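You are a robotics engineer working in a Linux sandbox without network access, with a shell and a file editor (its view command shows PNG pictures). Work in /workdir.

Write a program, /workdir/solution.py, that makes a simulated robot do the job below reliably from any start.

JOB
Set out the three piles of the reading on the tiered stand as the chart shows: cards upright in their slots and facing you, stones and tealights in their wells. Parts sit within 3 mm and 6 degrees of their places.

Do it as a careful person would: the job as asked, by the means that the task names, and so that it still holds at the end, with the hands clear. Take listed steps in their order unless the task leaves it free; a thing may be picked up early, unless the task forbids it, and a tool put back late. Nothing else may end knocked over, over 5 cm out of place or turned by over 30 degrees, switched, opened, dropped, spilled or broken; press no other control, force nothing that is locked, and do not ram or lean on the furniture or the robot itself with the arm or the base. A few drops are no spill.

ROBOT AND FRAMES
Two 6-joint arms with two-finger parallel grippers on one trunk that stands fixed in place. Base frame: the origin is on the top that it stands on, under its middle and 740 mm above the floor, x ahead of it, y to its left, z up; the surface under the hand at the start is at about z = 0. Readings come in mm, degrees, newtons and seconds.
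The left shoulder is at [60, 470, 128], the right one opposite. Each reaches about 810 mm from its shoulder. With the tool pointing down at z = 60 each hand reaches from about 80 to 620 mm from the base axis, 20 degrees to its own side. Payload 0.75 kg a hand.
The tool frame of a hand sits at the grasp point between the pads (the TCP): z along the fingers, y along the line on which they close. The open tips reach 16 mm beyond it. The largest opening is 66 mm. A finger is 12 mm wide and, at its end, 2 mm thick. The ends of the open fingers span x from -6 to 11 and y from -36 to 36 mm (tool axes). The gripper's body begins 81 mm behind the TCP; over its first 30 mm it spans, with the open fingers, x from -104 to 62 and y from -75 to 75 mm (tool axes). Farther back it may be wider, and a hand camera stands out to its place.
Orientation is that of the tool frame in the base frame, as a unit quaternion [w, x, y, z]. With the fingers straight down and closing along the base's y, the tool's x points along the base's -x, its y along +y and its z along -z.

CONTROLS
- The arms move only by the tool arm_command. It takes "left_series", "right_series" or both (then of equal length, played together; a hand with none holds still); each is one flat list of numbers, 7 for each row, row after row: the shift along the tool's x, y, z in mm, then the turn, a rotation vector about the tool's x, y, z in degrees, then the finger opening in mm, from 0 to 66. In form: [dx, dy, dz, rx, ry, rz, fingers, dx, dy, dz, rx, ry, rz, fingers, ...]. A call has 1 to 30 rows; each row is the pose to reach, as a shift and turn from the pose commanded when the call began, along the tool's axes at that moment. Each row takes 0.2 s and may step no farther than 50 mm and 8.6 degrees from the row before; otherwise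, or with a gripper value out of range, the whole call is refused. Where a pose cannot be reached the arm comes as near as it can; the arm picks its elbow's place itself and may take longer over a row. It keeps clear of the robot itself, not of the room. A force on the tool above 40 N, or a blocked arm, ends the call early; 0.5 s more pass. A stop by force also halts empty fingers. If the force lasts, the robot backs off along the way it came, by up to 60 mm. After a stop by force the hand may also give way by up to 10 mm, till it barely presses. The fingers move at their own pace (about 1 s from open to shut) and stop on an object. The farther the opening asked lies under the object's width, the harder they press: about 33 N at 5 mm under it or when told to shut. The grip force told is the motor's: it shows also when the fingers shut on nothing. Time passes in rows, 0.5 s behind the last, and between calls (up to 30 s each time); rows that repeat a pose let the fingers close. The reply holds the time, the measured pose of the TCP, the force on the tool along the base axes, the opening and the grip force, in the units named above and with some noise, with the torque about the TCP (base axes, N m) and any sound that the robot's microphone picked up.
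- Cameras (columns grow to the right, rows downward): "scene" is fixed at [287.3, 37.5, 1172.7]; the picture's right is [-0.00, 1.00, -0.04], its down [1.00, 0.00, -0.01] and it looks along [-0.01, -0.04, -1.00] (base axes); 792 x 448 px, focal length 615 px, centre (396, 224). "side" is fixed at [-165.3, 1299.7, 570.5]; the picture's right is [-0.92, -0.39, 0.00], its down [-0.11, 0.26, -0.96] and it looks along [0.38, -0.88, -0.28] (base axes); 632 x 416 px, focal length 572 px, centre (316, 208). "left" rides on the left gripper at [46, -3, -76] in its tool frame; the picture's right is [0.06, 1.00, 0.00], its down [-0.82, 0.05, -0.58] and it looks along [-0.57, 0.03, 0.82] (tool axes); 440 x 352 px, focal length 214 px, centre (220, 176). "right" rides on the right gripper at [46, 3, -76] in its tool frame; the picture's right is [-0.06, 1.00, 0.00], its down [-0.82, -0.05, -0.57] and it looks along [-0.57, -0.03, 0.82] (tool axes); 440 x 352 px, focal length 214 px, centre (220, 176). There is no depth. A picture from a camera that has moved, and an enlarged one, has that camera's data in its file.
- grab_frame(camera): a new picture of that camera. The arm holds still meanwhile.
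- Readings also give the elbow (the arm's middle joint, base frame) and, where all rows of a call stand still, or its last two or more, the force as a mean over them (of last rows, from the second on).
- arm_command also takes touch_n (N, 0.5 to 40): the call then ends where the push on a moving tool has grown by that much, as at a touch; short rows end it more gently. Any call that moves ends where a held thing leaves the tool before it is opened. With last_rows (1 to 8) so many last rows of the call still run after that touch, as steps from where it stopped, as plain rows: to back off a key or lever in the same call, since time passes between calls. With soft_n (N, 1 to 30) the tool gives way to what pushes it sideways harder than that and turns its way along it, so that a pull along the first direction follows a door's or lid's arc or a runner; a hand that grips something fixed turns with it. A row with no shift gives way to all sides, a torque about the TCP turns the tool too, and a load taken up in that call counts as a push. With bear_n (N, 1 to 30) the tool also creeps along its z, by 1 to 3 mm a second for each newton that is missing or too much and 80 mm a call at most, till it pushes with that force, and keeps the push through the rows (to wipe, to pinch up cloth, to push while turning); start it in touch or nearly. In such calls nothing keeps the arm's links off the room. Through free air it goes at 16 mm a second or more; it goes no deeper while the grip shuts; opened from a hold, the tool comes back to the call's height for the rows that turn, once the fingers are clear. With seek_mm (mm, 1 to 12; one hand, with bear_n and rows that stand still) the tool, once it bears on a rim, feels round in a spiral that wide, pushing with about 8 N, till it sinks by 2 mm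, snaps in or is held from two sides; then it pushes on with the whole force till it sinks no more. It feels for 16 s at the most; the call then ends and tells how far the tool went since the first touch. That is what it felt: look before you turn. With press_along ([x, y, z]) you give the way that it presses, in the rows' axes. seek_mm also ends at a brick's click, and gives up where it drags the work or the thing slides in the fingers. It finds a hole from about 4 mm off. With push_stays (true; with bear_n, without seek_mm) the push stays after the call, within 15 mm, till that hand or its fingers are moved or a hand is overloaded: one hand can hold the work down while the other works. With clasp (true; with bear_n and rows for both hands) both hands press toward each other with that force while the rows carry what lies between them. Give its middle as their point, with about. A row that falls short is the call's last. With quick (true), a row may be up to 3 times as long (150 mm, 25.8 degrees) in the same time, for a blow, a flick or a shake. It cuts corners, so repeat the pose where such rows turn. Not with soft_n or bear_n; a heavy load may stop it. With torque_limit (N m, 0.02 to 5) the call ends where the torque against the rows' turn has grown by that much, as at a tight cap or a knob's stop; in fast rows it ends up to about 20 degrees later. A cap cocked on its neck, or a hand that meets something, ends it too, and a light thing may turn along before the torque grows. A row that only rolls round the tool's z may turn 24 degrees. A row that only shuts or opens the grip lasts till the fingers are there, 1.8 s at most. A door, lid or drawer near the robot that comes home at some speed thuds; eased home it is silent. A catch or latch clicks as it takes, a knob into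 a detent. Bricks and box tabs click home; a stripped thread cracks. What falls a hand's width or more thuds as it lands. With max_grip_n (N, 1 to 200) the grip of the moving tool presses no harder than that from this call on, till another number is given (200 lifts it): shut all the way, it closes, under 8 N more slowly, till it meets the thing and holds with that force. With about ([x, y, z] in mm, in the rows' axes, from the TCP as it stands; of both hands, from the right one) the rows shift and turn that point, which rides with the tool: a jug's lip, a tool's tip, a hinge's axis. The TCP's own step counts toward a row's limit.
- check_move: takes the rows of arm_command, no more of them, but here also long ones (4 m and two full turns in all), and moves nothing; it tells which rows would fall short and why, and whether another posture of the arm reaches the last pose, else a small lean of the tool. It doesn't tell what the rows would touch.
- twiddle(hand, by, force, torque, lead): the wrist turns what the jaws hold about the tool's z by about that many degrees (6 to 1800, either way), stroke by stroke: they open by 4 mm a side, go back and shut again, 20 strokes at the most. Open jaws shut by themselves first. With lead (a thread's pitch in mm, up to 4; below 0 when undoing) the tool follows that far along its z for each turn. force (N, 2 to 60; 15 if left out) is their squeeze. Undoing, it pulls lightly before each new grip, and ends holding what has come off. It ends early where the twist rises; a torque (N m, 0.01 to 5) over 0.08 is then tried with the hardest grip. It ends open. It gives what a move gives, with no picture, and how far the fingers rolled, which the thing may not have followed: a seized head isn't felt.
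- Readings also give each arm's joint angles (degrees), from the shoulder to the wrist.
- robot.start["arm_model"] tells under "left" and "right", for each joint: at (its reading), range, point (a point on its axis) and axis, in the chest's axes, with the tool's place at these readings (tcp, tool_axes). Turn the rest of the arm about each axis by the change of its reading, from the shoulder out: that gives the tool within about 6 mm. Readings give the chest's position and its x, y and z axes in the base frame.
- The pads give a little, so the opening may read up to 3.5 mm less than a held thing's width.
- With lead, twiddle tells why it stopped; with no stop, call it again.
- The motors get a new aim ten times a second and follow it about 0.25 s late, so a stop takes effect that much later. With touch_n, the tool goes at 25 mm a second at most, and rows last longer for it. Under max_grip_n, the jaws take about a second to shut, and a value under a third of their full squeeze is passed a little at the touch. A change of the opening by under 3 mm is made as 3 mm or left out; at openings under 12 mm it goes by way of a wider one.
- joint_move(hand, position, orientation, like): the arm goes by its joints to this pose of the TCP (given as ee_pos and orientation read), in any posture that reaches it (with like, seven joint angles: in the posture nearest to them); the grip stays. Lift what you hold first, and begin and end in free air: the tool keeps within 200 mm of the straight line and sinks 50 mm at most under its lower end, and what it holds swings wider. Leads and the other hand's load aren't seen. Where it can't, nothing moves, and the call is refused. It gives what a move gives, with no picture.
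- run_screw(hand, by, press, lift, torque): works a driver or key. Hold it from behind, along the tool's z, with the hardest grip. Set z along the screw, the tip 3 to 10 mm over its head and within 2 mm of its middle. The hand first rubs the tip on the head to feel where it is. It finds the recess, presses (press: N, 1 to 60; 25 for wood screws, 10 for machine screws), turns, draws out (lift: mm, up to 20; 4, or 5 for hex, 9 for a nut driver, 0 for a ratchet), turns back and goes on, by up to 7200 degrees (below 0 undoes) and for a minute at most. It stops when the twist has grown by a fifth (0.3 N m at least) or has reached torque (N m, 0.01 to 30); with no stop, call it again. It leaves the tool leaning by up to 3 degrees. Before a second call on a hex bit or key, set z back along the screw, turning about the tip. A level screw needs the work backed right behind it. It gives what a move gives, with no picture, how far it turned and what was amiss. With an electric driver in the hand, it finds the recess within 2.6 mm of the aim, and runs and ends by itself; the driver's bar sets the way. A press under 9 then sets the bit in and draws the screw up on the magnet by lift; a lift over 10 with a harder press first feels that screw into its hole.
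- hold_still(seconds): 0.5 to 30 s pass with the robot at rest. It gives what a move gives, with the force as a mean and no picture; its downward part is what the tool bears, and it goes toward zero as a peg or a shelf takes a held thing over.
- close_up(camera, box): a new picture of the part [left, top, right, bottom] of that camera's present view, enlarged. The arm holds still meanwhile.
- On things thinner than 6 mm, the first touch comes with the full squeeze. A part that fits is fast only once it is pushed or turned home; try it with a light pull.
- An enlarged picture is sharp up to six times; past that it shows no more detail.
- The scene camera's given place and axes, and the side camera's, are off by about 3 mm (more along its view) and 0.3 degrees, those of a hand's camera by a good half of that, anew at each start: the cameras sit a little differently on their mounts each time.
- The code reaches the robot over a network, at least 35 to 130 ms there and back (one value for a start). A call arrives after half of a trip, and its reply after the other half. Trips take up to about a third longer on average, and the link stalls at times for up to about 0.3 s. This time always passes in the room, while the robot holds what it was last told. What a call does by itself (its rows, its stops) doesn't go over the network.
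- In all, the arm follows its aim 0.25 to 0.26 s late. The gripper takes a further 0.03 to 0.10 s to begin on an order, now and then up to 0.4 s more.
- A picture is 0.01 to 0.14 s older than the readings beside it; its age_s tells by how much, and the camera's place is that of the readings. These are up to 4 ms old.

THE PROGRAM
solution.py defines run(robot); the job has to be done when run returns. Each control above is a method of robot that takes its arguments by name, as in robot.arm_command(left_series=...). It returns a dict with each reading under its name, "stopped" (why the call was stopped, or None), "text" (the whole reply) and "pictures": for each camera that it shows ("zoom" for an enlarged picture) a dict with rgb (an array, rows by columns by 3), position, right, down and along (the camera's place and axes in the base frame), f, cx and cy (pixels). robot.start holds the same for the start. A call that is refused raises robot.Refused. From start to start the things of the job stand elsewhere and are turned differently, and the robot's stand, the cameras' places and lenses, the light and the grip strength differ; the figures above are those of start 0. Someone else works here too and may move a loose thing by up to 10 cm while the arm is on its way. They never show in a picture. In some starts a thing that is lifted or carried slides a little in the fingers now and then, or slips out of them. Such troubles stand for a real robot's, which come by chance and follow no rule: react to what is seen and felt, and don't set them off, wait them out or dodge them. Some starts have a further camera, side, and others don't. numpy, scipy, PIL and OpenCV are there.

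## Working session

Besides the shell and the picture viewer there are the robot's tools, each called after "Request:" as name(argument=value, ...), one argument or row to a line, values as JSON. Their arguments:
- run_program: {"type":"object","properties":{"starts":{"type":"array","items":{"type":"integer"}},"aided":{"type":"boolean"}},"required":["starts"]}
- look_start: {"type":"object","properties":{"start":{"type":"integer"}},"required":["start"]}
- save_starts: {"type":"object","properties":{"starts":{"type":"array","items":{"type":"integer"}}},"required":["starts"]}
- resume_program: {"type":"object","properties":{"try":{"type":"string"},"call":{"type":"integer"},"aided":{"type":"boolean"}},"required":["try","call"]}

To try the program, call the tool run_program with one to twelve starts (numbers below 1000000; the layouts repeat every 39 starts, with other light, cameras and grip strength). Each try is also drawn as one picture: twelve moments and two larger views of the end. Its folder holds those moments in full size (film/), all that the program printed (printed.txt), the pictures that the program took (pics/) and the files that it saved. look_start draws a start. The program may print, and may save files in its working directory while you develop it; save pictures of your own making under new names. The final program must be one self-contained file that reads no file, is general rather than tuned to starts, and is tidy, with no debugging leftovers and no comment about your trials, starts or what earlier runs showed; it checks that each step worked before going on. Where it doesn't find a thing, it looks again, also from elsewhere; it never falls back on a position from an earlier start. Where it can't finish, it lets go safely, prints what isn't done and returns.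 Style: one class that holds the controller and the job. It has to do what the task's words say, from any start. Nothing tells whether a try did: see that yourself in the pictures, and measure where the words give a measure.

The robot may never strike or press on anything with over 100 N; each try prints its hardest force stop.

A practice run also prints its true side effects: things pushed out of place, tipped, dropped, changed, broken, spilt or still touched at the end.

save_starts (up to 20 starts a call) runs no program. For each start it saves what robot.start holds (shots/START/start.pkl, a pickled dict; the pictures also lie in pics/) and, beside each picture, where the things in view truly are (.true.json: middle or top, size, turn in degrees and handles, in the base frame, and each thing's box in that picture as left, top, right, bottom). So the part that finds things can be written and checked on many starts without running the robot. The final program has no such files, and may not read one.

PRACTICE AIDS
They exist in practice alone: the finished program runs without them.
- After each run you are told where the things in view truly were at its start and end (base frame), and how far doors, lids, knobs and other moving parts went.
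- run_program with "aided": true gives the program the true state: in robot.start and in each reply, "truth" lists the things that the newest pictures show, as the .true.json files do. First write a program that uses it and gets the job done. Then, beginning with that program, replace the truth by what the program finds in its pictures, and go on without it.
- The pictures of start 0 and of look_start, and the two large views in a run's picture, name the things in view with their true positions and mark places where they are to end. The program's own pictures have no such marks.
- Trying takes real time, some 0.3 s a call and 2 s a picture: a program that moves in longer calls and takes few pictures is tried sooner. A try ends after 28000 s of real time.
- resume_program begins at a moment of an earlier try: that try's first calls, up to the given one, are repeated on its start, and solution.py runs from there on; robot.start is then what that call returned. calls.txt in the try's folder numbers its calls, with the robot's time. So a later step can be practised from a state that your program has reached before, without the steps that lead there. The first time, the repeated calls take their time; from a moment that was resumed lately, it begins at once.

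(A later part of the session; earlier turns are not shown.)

```bash
cd /workdir && cat src/f_handle.py
```

```text
    # ---- planning a carry

    def slot(self, step, pile):
        x = STEP_START + (step + 0.5) * STEP_DEPTH
        return Record(pose=self.stand @ frame((x, PILE_YS[pile], STEP_TOPS[step] - SLOT_DEPTH)),
                      depth=SLOT_DEPTH)

    def well(self, kind, pile):
        well = WELLS[kind]
        return Record(pose=self.stand @ frame((WELL_X, PILE_YS[pile] + well.y,
                                               TRAY_TOP - well.depth)), depth=well.depth)

    def stopovers(self, thing):
        """Free places where a thing can be set down, to be taken again in another way."""
        if thing.kind == "card":
            stops = [self.slot(step, pile) for step in range(3) for pile in range(3)]
            stops += [Record(pose=rack, depth=RACK_DEPTH) for rack in self.racks]
        else:
            stops, (radius, _, half) = [], HALF_SIZES[thing.kind]
            for x, y, level in [(-160, y, 0) for y in (-130, 0, 130)] + [
                    (0, y, MAT_TOP) for y in (-238, 238)]:
                spot = place(self.stand, (x, y, level))
                poses = [pose_about(thing.kind, spot + half * UP)]
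                if thing.kind == "stone":
                    poses += [pose_about(thing.kind, spot + radius * UP, axes[:, 0])
                              for axes in turn(2, np.arange(0, 360, 45))]
                stops += [Record(pose=pose, depth=0.0) for pose in poses]
        return [stop for stop in stops if self.vacant(thing, stop)]

    def vacant(self, thing, target):
        balls = moved_balls(target.pose, thing_balls(thing.kind))
        return clearance(balls[None], self.loose([thing]))[0] > (8 if target.depth else 24)

    @staticmethod
    def grips(kind):
        """Tool poses in a thing's frame, and a cost for each."""
        if kind == "card":
            tilt, yaw, across = [a.ravel() for a in np.meshgrid(
                np.arange(-50, 51, 10), (-90, 90), (-28, -14, 0, 14, 28))]
        else:
            tilt = np.arange(-120, 121, 7.5) if kind == "stone" else np.arange(-45, 46, 7.5)
            yaw = across = 0 * tilt
        axes = pointing_down(yaw, tilt)
        pads = np.c_[0 * across, across, 0 * across + GRIP_HEIGHT[kind]]
        return frame(pads - axes @ PAD, axes), np.abs(across) / 40

    @staticmethod
    def way_costs(arm, tools, hand, solids, wanted=True):
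        """What it costs an arm to take each of some ways, given as tool poses by steps."""
        q = inverse(arm.shoulder, tools)
        usable = wanted & in_range(q).all(0) & (np.ptp(q, axis=0).max(-1) < 30)
        gap = np.full(usable.shape, -99.0)
        if usable.any():
            balls = arm_balls(arm.shoulder, q[:, usable].reshape(-1, 6), hand)
            gap[usable] = clearance(balls[:, :-3], solids).reshape(len(q), -1).min(0)
        slack, q = np.minimum(q - JOINT_LOW, JOINT_HIGH - q).min((0, -1)), q[-1]
        cost = (np.maximum(0, 7 - gap) ** 2 / 6 + 20 * (gap < 0.8) + 4 * np.maximum(0, 4 - slack)
                + np.maximum(0, 55 - q[..., 2]) ** 2 / 300 + np.maximum(0, 40 - q[..., 4]) / 12
                + (q[..., 3] / 90) ** 2 + (q[..., 5] / 170) ** 6)
        return np.where(gap > -4.5, cost, np.inf)

    def reach_costs(self, arm, thing, pose, grips, width, rise, spin=15):
        """Cost and tool pose of each grip on a thing at a pose, for each spin about its axis."""
        spins = frame(axes=turn(2, np.arange(0, 360, 360 if thing.kind == "card" else spin)))
        tools = pose @ spins[:, None] @ grips
        ways = np.array([shifted(tools, share * rise * UP) for share in (0, 0.35, 1)])
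        slant, askew = angle_between(tools[..., :3, 2], -UP), np.abs(tools[..., 2, 1])
        costs = self.way_costs(arm, ways, gripper_balls(width, 6.0), self.obstacles([thing]),
                               (slant < 70) & (askew < 0.5))
        return costs + 8 * askew + (slant / 48) ** 2, tools

    def put_costs(self, arm, thing, target, grips):
        lift = min(target.depth, 6)
        costs, tools = self.reach_costs(arm, thing, shifted(target.pose, lift * UP), grips,
                                        LET_GO_WIDTHS[thing.kind], target.depth + PUT_RISE - lift)
        return costs, shifted(tools, -lift * UP)

    @staticmethod
    def as_taken(thing):
        """The pose in which the fingers will hold a thing, and how wide they open for it.
        A card that leans back is partly righted, to keep the hand off the one behind."""
        excess = 0.0
        if thing.kind == "card":
            excess = np.clip(angle_between(thing.pose[:3, 0], UP) - 91.5, 0, 4)
        return (thing.pose @ frame(axes=turn(1, -excess)),
                OPEN_WIDTHS[thing.kind] + 2.2 * excess)

    def plan(self, thing):
        """The next leg of a thing's best way to its goal: the arm, the grip and the target."""
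        if thing.fallen:
            return self.plan_pick_up(thing, self.arms)
        grips, own_costs = self.grips(thing.kind)
        pose, width = self.as_taken(thing)
        picks = [self.reach_costs(arm, thing, pose, grips, width, PICK_RISE, 5) for arm in self.arms]

        def costs_at(target):
            return np.array([self.put_costs(arm, thing, target, grips)[0].min(0)
                             for arm in self.arms])

        def leg(target, put_costs):
            costs = own_costs + np.array([costs.min(0) for costs, _ in picks]) + put_costs
            which, grip = np.unravel_index(costs.argmin(), costs.shape)
            spin = picks[which][0][:, grip].argmin()
            return Record(cost=costs.min(), arm=self.arms[which], target=target,
                          grip=invert(pose) @ picks[which][1][spin, grip])

        at_goal = costs_at(thing.goal)
        legs = [leg(thing.goal, at_goal)]
        if legs[0].cost > STOPOVER_COST:
            for stop in self.stopovers(thing):
                at_stop = costs_at(stop)
                legs.append(leg(stop, at_stop + STOPOVER_COST + (own_costs + at_stop + at_goal).min()))
        best = min(legs, key=lambda leg: leg.cost)
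        return best if np.isfinite(best.cost) else None

    # ---- taking a thing

    @staticmethod
    def holding(arm, thing):
        if thing.kind == "card":
            return arm.width < 4 and arm.squeeze > 1.12 * arm.idle_squeeze
        width = 2 * HALF_SIZES[thing.kind][0]
        return width - 7 < arm.width < width + 5

    def fit_near(self, view, part, pose, spread):
        """The fit of a part that is right before a hand's camera, or None."""
        self.classify(view)
        inside = paint(np.zeros(view.classes.shape, np.uint8), view,
                       place(pose, ring_points(part.kind)), 1) > 0
        own = inside & coloured_like(view, part)
        if own.sum() <= 0.2 * inside.sum():
            return None
        set_likeness(view, np.median(view.colours[own], axis=0))
        fit = fit_outline(part.kind, [Record(**{**vars(view), "balls": ()})], pose, spread,
                          self.blockers([part]), 2 * spread[0])
        self.fitted("near", view, part, fit)
        return fit if fit.share > 0.35 else None

    def pick(self, arm, thing, grip):
        """Take a thing and lift it clear."""
        self.park(self.other(arm))
        if thing.kind == "card" and not self.measure_card(arm, thing):
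            raise Trouble(f"{thing.name} is not where it was")
        pose, width = self.as_taken(thing)
        self.travel(arm, inverse(arm.shoulder, shifted(pose @ grip, PICK_RISE * UP)), width)
        if thing.kind != "card":
            pose = self.aim_at(arm, thing)
        thing.exact = False
        self.glide(arm, pose @ grip, 10.0)
        self.trim(arm, pose @ grip, PAD, 1.0)
        inside = invert(arm.tool) @ pose
        self.set_fingers(arm, 0.0)
        arm.held, arm.grip = thing, invert(squared(thing.kind, inside))
        self.stage("shut", arm)
        if not self.holding(arm, thing):
            raise Trouble(f"the fingers have missed {thing.name}")
        self.relax(arm)
        self.glide(arm, shifted(arm.tool, PICK_RISE * UP), 10.0)

    def stage(self, *what):
        pass

    def aim_at(self, arm, part):
        """A part's pose as seen from just above it, to make sure that it is there."""
        middle = middle_of(part.kind, part.pose)
        view = self.zoom(arm, box_corners(middle, 34), 2.0)
        fit = self.fit_near(view, part, part.pose, (4, 4, 4, 1, 1, 1))
        if fit is not None:
            step = on_level(view, project(view, middle_of(part.kind, fit.pose)), middle[2]) - middle
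            if np.linalg.norm(step) < 9:
                part.pose = shifted(part.pose, step)
                return part.pose
        part.exact = False
        raise Trouble(f"{part.name} has been moved")

    # ---- picking up a card that has fallen

    def plan_pick_up(self, card, arms):
        """The best way to get the fingers round a fallen card's rim, and round no other
        card with it, or None."""
        legs, solids = [], self.obstacles([card]) + [thing_solid("card", card.pose)]
        others = [body for body in self.loose([card]) if not body.round]
        for arm, slant in product(arms, (0, 14, 27, 38, 48)):
            (grips, costs), width = rim_grips(slant), 18 + 0.22 * slant
            tools, rise = card.pose @ grips, PICK_RISE + 15 + 2 * slant
            ways = np.array([tools @ frame(-back * UP) for back in (0, 15, PICK_RISE)])
            costs += self.way_costs(arm, ways, gripper_balls(width, 6.0), solids,
                                    in_range(inverse(arm.shoulder, shifted(tools, rise * UP))))
            room = clearance((tools @ np.r_[PAD, 1])[:, None], others)
            costs += np.maximum(0, 34 - room) ** 2 / 15
            legs.append(Record(cost=costs.min(), arm=arm, target=card.goal,
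                               grip=grips[costs.argmin()], width=width, rise=rise))
        best = min(legs, key=lambda leg: leg.cost)
        return best if np.isfinite(best.cost) else None

    def pinch(self, arm, pose, grip, width):
        """Run the fingers over the rim of a card at this pose, and shut them."""
        self.travel(arm, inverse(arm.shoulder, pose @ grip @ frame(-PICK_RISE * UP)), width)
        self.glide(arm, pose @ grip, 6.0)
        arm.grip = invert(squared("card", invert(arm.tool) @ pose))
        self.set_fingers(arm, 0.0)
        self.stage("shut", arm)

    def pick_up(self, arm, card):
        """Take a fallen card and lift it clear, the way that has most room."""
        leg = self.measure_fallen(arm, card) and self.plan_pick_up(card, [arm])
        card.exact = False
        if not leg:
            raise Trouble(f"{card.name} does not lie as it did")
        self.stage("plan", leg, card)
        self.pinch(arm, card.pose, leg.grip, leg.width)
        arm.held = card
        self.relax(arm)
        steps = -leg.rise * unit(fan(-UP))
        ways = np.array([shifted(arm.tool, share * steps) for share in (0.15, 0.3, 0.6, 1)])
        load = moved_balls(invert(arm.tool) @ card.pose, thing_balls("card"))
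        costs = self.way_costs(arm, ways, np.vstack([gripper_balls(0.0), load]), self.obstacles())
        start, end = arm.tool, ways[-1, (costs + 0.1 * np.arange(len(costs))).argmin()]
        self.glide(arm, end, 8.0)
        self.stage("lifted", arm, end)
        if np.linalg.norm((end - arm.tool)[:3, 3]) > 14:
            self.glide(arm, start, 8.0)
            self.set_fingers(arm, leg.width)
            raise Trouble(f"{card.name} is jammed")
        if not self.holding(arm, card):
            raise Trouble(f"the fingers have missed {card.name}")

    def airy_poses(self, arm, low, high):
        """Poses for an arm's load, in a box of the stand's frame, and a cost for each."""
        middles = place(self.stand, self.random.uniform(low, high, (6000, 3)))
        poses = (frame(middles, Rotation.from_quat(self.random.normal(size=(6000, 4))).as_matrix())
                 @ frame(-HALF_SIZES[arm.held.kind][2] * UP))
        hand = self.hand_balls(arm) + [0, 0, 0, 12]
        costs = self.way_costs(arm, (poses @ arm.grip)[None], hand, self.obstacles())
        return poses[costs < 15], costs[costs < 15]

    def show_card(self, arm):
        """Hold a card with its face toward the scene camera."""
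        poses, costs = self.airy_poses(arm, (-130, -150, 250), (0, 150, 380))
        eye, face = self.scene_pose[:3, 3], face_points()[::20, ::16].reshape(-1, 3)
        costs += (angle_between(-poses[:, :3, 0], eye - poses[:, :3, 3]) / 20) ** 2
        q = inverse(arm.shoulder, poses @ arm.grip)
        balls, others = arm_balls(arm.shoulder, q, gripper_balls(0.0)), self.balls_now(self.other(arm))
        for i in np.argsort(costs)[:40]:
            costs[i] += 20 * hidden(eye, place(poses[i], face), (),
                                    np.vstack([balls[i], others])).mean() - 20
        if len(costs):
            self.travel(arm, q[costs.argmin()])

    def check_grip(self, arm):
        """See how a card lies in the fingers, and which way up."""
        card = arm.held
        self.park(self.other(arm))
        for _ in range(3):
            self.show_card(arm)
            pose = arm.tool @ invert(arm.grip)
            middle = middle_of("card", pose)
            view = self.zoom(None, box_corners(middle, 95))
            for fit in self.fallen_fits([view], card, [middle], [pose])[:1]:
                self.fitted("held", view, card, fit)
                inside = invert(arm.tool) @ fit.pose
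                ray = middle_of("card", inside) - place(invert(arm.tool), view.pose[:3, 3])
                error = ray * middle_of("card", inside)[1] / ray[1]
                if shows_face(view, fit.pose) and np.linalg.norm(error) < 30 and fit.count > 120:
                    arm.grip = invert(squared("card", shifted(inside, -error)))
                    return
        raise Trouble(f"{card.name} is not to be seen in the hand")

    def errand_costs(self, arm, card, grips):
        """What it costs to set a card down somewhere, with each of these grips."""
        costs = [self.put_costs(arm, card, stop, grips)[0][0]
                 + STOPOVER_COST * (np.linalg.norm(stop.pose - card.goal.pose) > 9)
                 for stop in self.stopovers(card)]
        by_head = (grips @ np.r_[PAD, 1])[:, 2] > CARD_HEIGHT - 22
        return np.where(by_head, np.min(costs, axis=0, initial=np.inf), np.inf)

    def plan_meeting(self, giver, taker):
        """A pose at which to pass a card on, and the grip, by its head if it can be."""
        (grips, grip_costs), hand = rim_grips(0), gripper_balls(HAND_OVER_WIDTH, 6.0)
        given = moved_balls(giver.grip, hand)
        balls = np.array([moved_balls(grip, hand) for grip in grips])
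        apart = np.linalg.norm(balls[:, :, None, :3] - given[:, :3], axis=-1)
        gaps = np.minimum((apart - balls[..., 3:] - given[:, 3]).min((1, 2)),
                          2 * clearance(balls, [thing_solid("card", frame())]))
        grip_costs += (np.minimum(self.errand_costs(taker, giver.held, grips), 40)
                       + np.maximum(0, 24 - gaps) ** 2 / 3 + np.where(gaps > 12, 0, np.inf))
        poses, pose_costs = self.airy_poses(giver, (-130, -120, 250), (20, 120, 400))
        backs, meetings = frame(np.outer((0, -PICK_RISE), UP))[:, None], []
        free = in_range(inverse(giver.shoulder, poses @ giver.grip @ backs[1]))
        for i in np.argsort(grip_costs)[:30]:
            costs = grip_costs[i] + pose_costs + self.way_costs(
                taker, poses @ grips[i] @ backs, hand + [0, 0, 0, 12], self.obstacles(), free)
            meetings += [(costs[k], poses[k], grips[i]) for k in np.argsort(costs)[:5]]
        for cost, pose, grip in sorted(meetings, key=lambda meeting: meeting[0]):
            mine, its = [arm_balls(arm.shoulder, inverse(arm.shoulder, (pose @ own)[None]), hand)
                         for arm, own in ((giver, giver.grip), (taker, grip))]
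            if np.isfinite(cost) and ball_clearance(mine, its[0]) > 14:
                return pose, grip
        raise Trouble(f"there is no way to pass {giver.held.name} from hand to hand")

    def hand_over(self, giver):
        """Try to pass a card to the other hand; the arm that holds it then."""
        card, taker = giver.held, self.other(giver)
        pose, grip = self.plan_meeting(giver, taker)
        self.travel(giver, inverse(giver.shoulder, pose @ giver.grip))
        self.pinch(taker, giver.tool @ invert(giver.grip), grip, HAND_OVER_WIDTH)
        keeper = taker if self.holding(taker, card) else giver
        empty = self.other(keeper)
        keeper.held, empty.held = card, None
        self.set_fingers(empty, HAND_OVER_WIDTH)
        self.glide(empty, forward(empty.shoulder, empty.goal) @ frame(-PICK_RISE * UP), 8.0)
        return keeper

    def regrip(self, arm):
        """Pass a card between the hands till one holds it fit to be set down; that arm."""
        for _ in range(5):
            self.check_grip(arm)
            if self.errand_costs(arm, arm.held, arm.grip[None])[0] < 15:
                return arm
            arm = self.hand_over(arm)
        raise Trouble(f"{arm.held.name} cannot be taken by its head")

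    # ---- setting a thing down

    def post_watcher(self, arm, target):
        """Bring the other hand's camera to where it sees a card go into a slot."""
        watcher = self.other(arm)
        points = place(target.pose, [(-3, y, z) for y in (-40, 0, 40) for z in (22, 70, 110, 150)])
        wishes = self.ahead(*[(1, arm.side * across, -down) for across, down in (
            (1.3, 1.0), (1.0, 0.9), (1.7, 1.3), (1.3, 1.6), (0.7, 1.0), (1.0, 1.8), (0.3, 1.2))])
        return watcher if self.face(watcher, points, wishes, (280, 320, 250, 370)) else None

    def gauge(self, arm, watcher):
        """Measure how the load hangs in the hand, and where it is against the stand."""
        thing, pose = arm.held, arm.tool @ invert(arm.grip)
        if not self.holding(arm, thing):
            raise Trouble(f"{thing.name} has slipped")
        if watcher is None:
            return
        view = self.look(watcher)
        if thing.kind == "card":
            pose = self.fit_card(view, thing, pose, (4, 8, 6, 4, 0.8, 0.8), 16)
            if pose is not None:
                pose = shifted(pose, self.ahead((0, SIDE_VIEW_BIAS * arm.side, 0))[0])
                arm.grip = arm.aim = invert(pose) @ arm.tool
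        else:
            firm, loose = [self.fit_near(view, thing, pose, spread) for spread in (
                (1.2, 1.2, 1.2, 0.7, 0.7, 0.01), (5, 5, 5, 10, 10, 0.01))]
            fit = loose if loose and (not firm or loose.count > firm.count + 12) else firm
            pose = pose if fit is None else fit.pose
            before = invert(view.pose) @ pose
            self.steady(view, 0.3, [thing_solid(thing.kind, pose, 2.0)])
            arm.grip, arm.aim = invert(pose) @ arm.tool, invert(view.pose @ before) @ arm.tool
        self.stage("gauged", arm)

    def hover(self, arm, watcher, pose):
        """Bring the load to a pose, correcting by sight."""
        for _ in range(4):
            self.glide(arm, pose @ arm.aim, 10.0)
            self.gauge(arm, watcher)
            miss = difference(pose, arm.tool @ invert(arm.aim))
            if np.linalg.norm(miss[:2]) < 3.5 and np.linalg.norm(miss[3:5]) < 2:
                return
        if np.linalg.norm(miss[:3]) > 10:
            self.relax(arm)
            raise Trouble(f"something is in the way of {arm.held.name}")

    def lower(self, arm, pose, depth):
        """Lower the load till it bears; whether it has gone in, rather than on the rim.
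        A card's foot is eased against the near wall of its slot on the way."""
        tool, foot = pose @ arm.aim, invert(arm.aim)[:3, 3]

        def height():
            return place(arm.tool, foot)[2] - pose[2, 3]

        def lag():
            return (arm.tool - forward(arm.shoulder, arm.goal))[2, 3]

        self.shift(arm, (depth + 3.5 - height()) * UP)
        self.trim(arm, tool, foot, 0.6)
        free, entry, aside = lag(), None, None
        for _ in range(16):
            before = height()
            self.shift(arm, -3.5 * UP, 0.0 if aside is None else aside)
            inside = height() < min(0.55 * depth, 5) or not depth
            self.stage("down", arm, height(), lag() - free)
            stalled = before - height() < 1.3 and lag() - free > (3.5 if inside else 7)
            if stalled or lag() - free > 10 or height() < -10:
                break
            if arm.held.kind == "card" and height() < depth - 4:
                entry = arm.tool if entry is None else entry
                aside = self.wrist_step(arm, shifted(entry, -3 * pose[:3, 0]), foot, 0.9)
        self.relax(arm)
        return inside

    def stand_up(self, arm, watcher, card, seat):
        """Tip a card that leans back between the open fingers upright; whether it is.

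        Its slot leaves a card room to lean too far, and it stays up only if it is quite
        plumb.  With its foot at the near wall, that wall stops it just there.
        """
        tip = np.array([1.0, 0.0, FINGERTIP])
        off = place(invert(seat) @ arm.tool, tip)[0]
        self.trim(arm, shifted(arm.tool, (-2.8 - off) * seat[:3, 0]), tip, 0.6)
        for width in (12.0, 9.5, 7.0, 4.5):
            self.set_fingers(arm, width, LET_GO_WIDTHS["card"])
            if watcher is not None:
                self.see_card(watcher, card)
            self.stage("toss", arm, card, seat, width, place(invert(seat) @ arm.tool, tip)[0])
            if not card.exact or difference(seat, card.pose)[4] < 0.9:
                break
        return not card.exact or -0.35 < difference(seat, card.pose)[4] < 0.9

    def put(self, arm, target):
        """Set the load down in a place, let go and draw back."""
        thing, arm.aim = arm.held, arm.grip
        costs, tools = self.put_costs(arm, thing, target, arm.grip[None])
        seat = tools[costs.argmin(), 0] @ invert(arm.grip)
        pose = seat @ frame(axes=turn(1, 2.0 * (thing.kind == "card")))
        self.travel(arm, inverse(arm.shoulder,
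                                 shifted(pose @ arm.grip, (target.depth + PUT_RISE) * UP)))
        watcher = self.post_watcher(arm, target) if thing.kind == "card" else arm
        self.gauge(arm, watcher)
        for x, y in SEARCH:
            trial = shifted(pose, self.ahead((x, y, 0))[0])
            self.hover(arm, watcher, shifted(trial, (target.depth + 10) * UP))
            if self.lower(arm, trial, target.depth):
                break
            self.shift(arm, 8 * UP)
        else:
            self.shift(arm, PUT_RISE * UP)
            raise Trouble(f"{thing.name} does not go in")
        self.stage("seated", arm)
        self.set_fingers(arm, LET_GO_WIDTHS[thing.kind])
        arm.held, thing.pose, thing.fallen = None, seat, False
        thing.let_go, thing.lost_at = self.time, seat[:3, 3]
        if thing.kind == "card":
            thing.plumb = self.stand_up(arm, watcher, thing, seat)
        self.glide(arm, shifted(arm.tool, PICK_RISE * UP))
        if thing.kind == "card" and watcher is not None:
            self.see_card(watcher, thing)
        self.stage("off", arm, thing)
```

```bash
cd /workdir && cat src/g_job.py && cat dev/dbg.py dev/full.py dev/exp7.py dev/n.sh dev/ed.py
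```

```text
    # ---- the job

    def in_place(self, thing):
        """Whether a thing has been seen to sit in its slot or well.  These centre what is
        down in them, and what rests on their rims is higher or tilted."""
        if thing.pose is None or not thing.exact:
            return False
        miss = difference(thing.goal.pose, thing.pose)
        return (np.linalg.norm(miss[:2]) < 6.5 and abs(miss[2]) < 5
                and angle_between(thing.pose[:3, 2], UP) < SEATED_TILTS[thing.kind])

    def locate(self, thing):
        """Make sure that a thing's exact pose is known."""
        if thing.kind == "card":
            if not thing.exact:
                self.find_card(thing)
            return
        if thing.pose is None:
            for arm in self.arms:
                self.park(arm)
            self.find_parts()
        if thing.pose is None:
            thing.false_leads.clear()
            raise Trouble(f"{thing.name} is not to be seen")
        if not thing.exact:
            self.measure_part(thing)

    def nearest_arm(self, pose):
        return min(self.arms, key=lambda arm: np.linalg.norm(arm.shoulder - pose[:3, 3]))

    def carry(self, thing, leg):
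        """Take a thing along one leg; if it will not go there, set it down elsewhere."""
        arm = leg.arm
        try:
            if thing.fallen:
                self.pick_up(arm, thing)
            else:
                self.pick(arm, thing, leg.grip)
            self.follow_stand()
            if thing.fallen:
                arm = self.regrip(arm)
            stops = sorted(self.stopovers(thing),
                           key=lambda stop: np.linalg.norm(stop.pose - leg.target.pose))
            for target in [thing.goal] * 2 * (leg.target is thing.goal) + stops:
                try:
                    if self.vacant(thing, target) and np.isfinite(
                            self.put_costs(arm, thing, target, arm.grip[None])[0].min()):
                        return self.put(arm, target)
                except Trouble as trouble:
                    if arm.held is None or not self.holding(arm, thing):
                        raise
                    print(trouble)
                    self.follow_stand()
        finally:
            for arm in self.arms:
                self.free_hand(arm)

    def free_hand(self, arm):
        """After a mishap, open a hand and draw it back.  A load is first brought down low."""
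        if arm.adrift:
            self.anchor(arm)
        if arm.held is None:
            return
        thing = arm.held
        try:
            if self.holding(arm, thing):
                poses, _ = self.airy_poses(arm, (-200, -200, 10), (-130, 200, 70))
                for pose in sorted(poses, key=lambda pose: middle_of(thing.kind, pose)[2])[:1]:
                    self.travel(arm, inverse(arm.shoulder, pose @ arm.grip))
        finally:
            arm.held, thing.exact = None, False
            thing.lost_at = middle_of(thing.kind, arm.tool @ invert(arm.grip))
            self.stage("lost", arm, thing)
            self.set_fingers(arm, OPEN_WIDTHS[thing.kind])
            self.glide(arm, arm.tool @ frame(-PICK_RISE * UP))

    def bring(self, thing):
        """Bring a thing to its place, leg by leg, and see that it sits there."""
        for _ in range(6):
            unseen = thing.pose is None
            try:
                self.locate(thing)
                thing.done = thing.plumb and self.in_place(thing)
                ready = not thing.done and (thing.fallen or self.vacant(thing, thing.goal))
                leg = self.plan(thing) if ready else None
                self.stage("plan", leg, thing)
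                if leg is None:
                    thing.exact = thing.done
                    return
                self.carry(thing, leg)
            except Trouble as trouble:
                print(trouble)
                self.follow_stand()
                if unseen and thing.pose is None:
                    return

    def in_turn(self):
        """What is left to do: the parts first, then the cards, the longest reach first."""
        def rank(thing):
            if thing.pose is None:
                return 2, 0
            if thing.kind != "card":
                return 0, thing.pose[0, 3]
            return 1, -np.linalg.norm((self.nearest_arm(thing.pose).shoulder
                                       - thing.goal.pose[:3, 3])[:2])

        return sorted((thing for thing in self.things if not thing.done), key=rank)

    def inspect(self):
        """Look once more at all that has been set down, when it has had time to settle."""
        for arm in self.arms:
            self.park(arm)
        self.follow_stand()
        placed = sorted((thing for thing in self.things if thing.done),
                        key=lambda thing: (thing.kind == "card", thing.let_go))
        for thing in placed:
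            thing.exact = False
        for thing in placed:
            while thing.kind == "card" and self.time < thing.let_go + SETTLING_TIME:
                self.take(self.robot.hold_still(seconds=30))
            try:
                self.locate(thing)
            except Trouble as trouble:
                print(trouble)
            thing.done = self.in_place(thing)
            self.stage("plan", None, thing)

    def lay_out(self):
        try:
            self.survey()
            for _ in range(4):
                for thing in self.in_turn():
                    self.bring(thing)
                self.inspect()
                if not self.in_turn():
                    break
        except (Trouble, self.robot.Refused) as trouble:
            print(f"Giving up: {trouble}")
        for arm in self.arms:
            try:
                self.park(arm)
            except (Trouble, self.robot.Refused) as trouble:
                print(trouble)
        left = [thing.name for thing in self.in_turn()] if self.things else ["the whole reading"]
        print("Not done: " + ", ".join(left) if left else "The reading is set out.")


def run(robot):
    Reading(robot).lay_out()


import pickle, time, traceback
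np.set_printoptions(suppress=True, precision=1, linewidth=200)
TNAMES={'top card of pile 1':'moon card','middle card of pile 1':'heart card','low card of pile 1':'river card','top card of pile 2':'flame card','middle card of pile 2':'sun card','low card of pile 2':'key card',
 'top card of pile 3':'leaf card','middle card of pile 3':'star card','low card of pile 3':'feather card','green stone':'jade marker','pink stone':'rose quartz marker','blue stone':'lapis marker','yellow tealight':'yellow tealight','teal tealight':'teal tealight','pink tealight':'pink tealight'}
def tname(t): return next(v for k,v in TNAMES.items() if k in t.name)
def r1(x): return np.round(np.asarray(x,float),1)
class Debug(Reading):
    limit=4000
    def __init__(s, robot):
        s.log=[]; s.truth={}; s.calls=-1; s.tag=''; s.t0=time.time(); s.notes=open('notes.txt','w'); s.t=0; s.fresh={}
        class Spy:
            start=robot.start; Refused=robot.Refused
            def __getattr__(_,n):
                def f(**k):
                    s.calls+=1
                    if s.t>s.limit: raise KeyError('budget')
                    r=getattr(robot,n)(**k); s.t=r.get('t',s.t)
                    if r.get('pictures'): s.fresh={t['name']:t for t in r.get('truth') or []}; s.truth.update(s.fresh)
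                    if r.get('stopped') or 'ound' in r['text'].replace('round',''): s.say('REPLY',r.get('stopped'),[l for l in r['text'].split('\n') if 'ound' in l],r.get('left_joint angles'),r.get('right_joint angles'))
                    return r
                return f
        s.calls=0
        super().__init__(Spy())
    def say(s,*a):
        print(f'[{s.calls} t={s.t:.0f} p{len(s.log)-1}]',*a,file=s.notes,flush=True)
    def view(s, picture, arm):
        v=super().view(picture, arm)
        if not any(picture is p for p in s.robot.start['pictures'].values()):
            pic=dict(picture); pic['rgb']=cv2.imencode('.png',picture['rgb'])[1]
            s.log.append(dict(pic=pic,pose=v.pose.copy(),balls=v.balls.astype(np.float32),camera=v.camera,tag=s.tag,t=s.t,call=s.calls,truth=s.fresh,
               arms=[dict(read_q=a.read_q,error=a.error.copy(),mount=a.mount,base=a.base,tool=a.tool,width=a.width,grip=getattr(a,'grip',None),held=a.held and a.held.name) for a in s.arms],
               things=[dict(name=t.name,kind=t.kind,pose=t.pose,exact=t.exact) for t in s.things],racks=list(s.racks),chart=s.chart,stand=s.stand))
            v.n=len(s.log)-1; v.truth=s.fresh
        return v
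    def anchor(s,arm,*a):
        s.say('ANCHOR',arm.name,r1(arm.q-arm.goal) if arm.goal is not None else ''); super().anchor(arm,*a)
    def hand_over(s,giver):
        s.say('== hand_over from',giver.name,'pad',r1(place(giver.grip,PAD)[1:])); t=super().hand_over(giver); s.say('   now pad',r1(place(t.grip,PAD)[1:])); return t
    def check_grip(s,arm):
        g=arm.grip; super().check_grip(arm); s.say('== grip changed by',r1(difference(invert(g)@frame(place(g,PAD)),invert(arm.grip)@frame(place(g,PAD)))))
    def fit_stand(s,*a):
        if not hasattr(s,'mat'): s.mat=s.stand
        return super().fit_stand(*a)
    def W(s):
        y0=round(s.mat[1,3]/50)*50
        return frame((291,y0,0))@invert(s.mat)
    def vs(s,thing,pose,truth=None):
        t=(s.fresh if truth is None else truth).get(tname(thing))
        if t is None or pose is None: return 'no truth'
        p=s.W()@pose
        return f"err {r1(middle_of(thing.kind,p)-t['centre'])} tilt {angle_between(p[:3,2],UP):.1f}/{t.get('tilt')}"
    def fitted(s,what,view,thing,fit):
        if what=='scene':
            s.say('   scene',fit.count,round(fit.share,2),np.round(difference(s.mat,fit.pose)[[0,1,5]],2).tolist())
        elif what=='stand':
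            s.say('   steady',view.camera,fit.count,round(fit.share,2),r1(difference(view.pose,fit.pose)))
        else: s.say('   fit',what,tname(thing),view.camera,fit.count,round(fit.share,2),s.vs(thing,fit.pose,view.truth))
    def stage(s,what,arm,*a):
        if what=='plan':
            leg,t=arm,a[0]; s.tag=tname(t)
            if leg is None: s.say('== DONE' if t.done else '== NO PLAN',tname(t),None if t.pose is None else r1(middle_of(t.kind,t.pose)-middle_of(t.kind,t.goal.pose)),None if t.pose is None else r1(angle_between(t.pose[:3,2],UP)),'true',s.off(t)); return
            T=t.pose@leg.grip
            if t.fallen: s.say('== pickup',tname(t),leg.arm.name,round(leg.cost,1),'w',leg.width,'pad',r1(place(leg.grip,PAD)[1:]),'z',T[:3,2].round(2).tolist(),'at',r1(middle_of('card',t.pose)),'tilt',round(angle_between(t.pose[:3,2],UP))); return
            s.say('== plan',tname(t),leg.arm.name,round(leg.cost,1),'goal' if leg.target is t.goal else ('stop',r1(leg.target.pose[:3,3]),r1(leg.target.pose[:3,2])),'z',T[:3,2].round(2).tolist(),'at',r1(middle_of(t.kind,t.pose)),'off',r1(middle_of(t.kind,t.pose)-middle_of(t.kind,t.goal.pose)))
        elif what=='shut': s.say('  shut',arm.width,arm.squeeze,'idle',arm.idle_squeeze)
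        elif what=='gauged': s.say('  gauged foot-goal',r1(difference(arm.held.goal.pose,arm.tool@invert(arm.aim))[:5]),'sq',arm.squeeze)
        elif what=='down': s.downs=getattr(s,'downs',[])+[f'{a[0]:.1f}/{a[1]:.1f}']
        elif what=='seated': s.say('  seated',*s.downs,r1(difference(arm.held.goal.pose,arm.tool@invert(arm.aim))[:5]),'pad',r1(place(invert(arm.held.goal.pose)@arm.tool@invert(arm.aim),(0,0,128))[0])); s.downs=[]
        elif what=='toss': s.say('  toss',a[2],'tip',round(a[3],1),'w',arm.width,'lean',round(difference(a[1],a[0].pose)[4],1),'true',s.off(a[0]))
        elif what=='lifted': s.say('  lifted lag',r1((a[0]-arm.tool)[:3,3]))
        elif what=='lost':
            s.say('  LOST',tname(a[0]),'tool',r1(arm.tool[:3,3]))
        elif what=='lean': s.say('  lean',round(a[1],1),'true',s.off(a[0]))
        elif what=='off':
            s.say('  off true',s.off(a[0]))
    def off(s,t):
        x=s.fresh.get(tname(t))
        return None if x is None else (r1(x['centre']-middle_of(t.kind,s.W()@t.goal.pose)).tolist(),x.get('tilt'))
    def save(s):
        pickle.dump(dict(log=s.log,stand=s.mat,scene_pose=s.scene_pose,greys=s.greys,start=s.robot.start,things=[{k:(vars(v) if k=='goal' else v) for k,v in vars(t).items()} for t in s.things],error=[a.error for a in s.arms]),open('log.pkl','wb'))
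        _print('calls',s.calls,'pics',len(s.log),'t',round(s.t),'real',round(time.time()-s.t0),'cpu',round(time.process_time()))
_print=print; QUIET=True
def debug_run(robot,f):
    global print
    j=Debug(robot)
    def print(*a,**k):
        if 'file' not in k: j.say('PRINT',*a)
        if "file" in k or not QUIET: _print(*a,**k)
    try: f(j)
    except Exception as e: _print('BUDGET' if e.args==('budget',) else traceback.format_exc()[-1200:])
    finally: j.save()
def run(robot): debug_run(robot,lambda j:j.lay_out())
def install_drops(j,rng):
    """j.drop=True makes the next plain carry lose its load somewhere on the way"""
    send=j.send; j.drop=False; j.lifted=False
    def send2(arm,poses,widths=None):
        if j.drop and arm.held is not None and widths is None and len(poses)>9 and j.lifted:
            k=int(rng.integers(1,len(poses))); j.drop=False
            poses=poses[:k+2]; w=[0.0]*(k-1)+[14.0]*3
            try: send(arm,poses,w[:len(poses)])
            except Trouble: pass
            j.set_fingers(arm,0.0) if not arm.adrift else None
            for e in j.arms: j.assume_command(e); e.adrift=True
            j.say('== DROPPED at',r1(arm.tool[:3,3]))
            raise Trouble("dropped on purpose")
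        return send(arm,poses,widths)
    j.send=send2; pk=j.pick
    def pick(*a):
        j.lifted=False; pk(*a); j.lifted=True
    j.pick=pick

def exp(j):
    j.limit=3300
    rng=np.random.default_rng(int(abs(j.robot.start['left_ee_pos'][0])*10)+5)
    install_drops(j,rng); bring=j.bring; n=[0]; drops={int(rng.integers(0,6)),*(6+rng.choice(9,2,replace=False)).tolist()}
    def bring2(t):
        j.drop=n[0] in drops; d=j.drop; n[0]+=1; bring(t)
        if d: j.say('== RESULT',tname(t),t.done)
    j.bring=bring2; j.lay_out(); _print('left',[tname(t) for t in j.in_turn()])
def run(robot):
    debug_run(robot,exp)
#!/bin/bash
# notes without the bulk: n.sh run [pattern]
grep -E "${2:-==|PRINT|REPLY|lean|seated|off true}" /workdir/runs/$1/notes.txt -h | sed 's/np.float64//g; s/  */ /g' | cut -c1-190
A='/workdir/src/a_geom.py';B='/workdir/src/b_edges.py';C='/workdir/src/c_find.py';D='/workdir/src/d_motion.py';E='/workdir/src/e_look.py';F='/workdir/src/f_handle.py';G='/workdir/src/g_job.py';DBG='/workdir/dev/dbg.py'
def sub(f,a,b):
    s=open(f).read(); assert s.count(a)==1,(f,a,s.count(a)); open(f,'w').write(s.replace(a,b))
def between(f,a,b,new):
    s=open(f).read(); assert s.count(a)==1,(f,a,s.count(a)); i=s.index(a); j=len(s) if b is None else s.index(b,i+1); open(f,'w').write(s[:i]+new+s[j:])
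```

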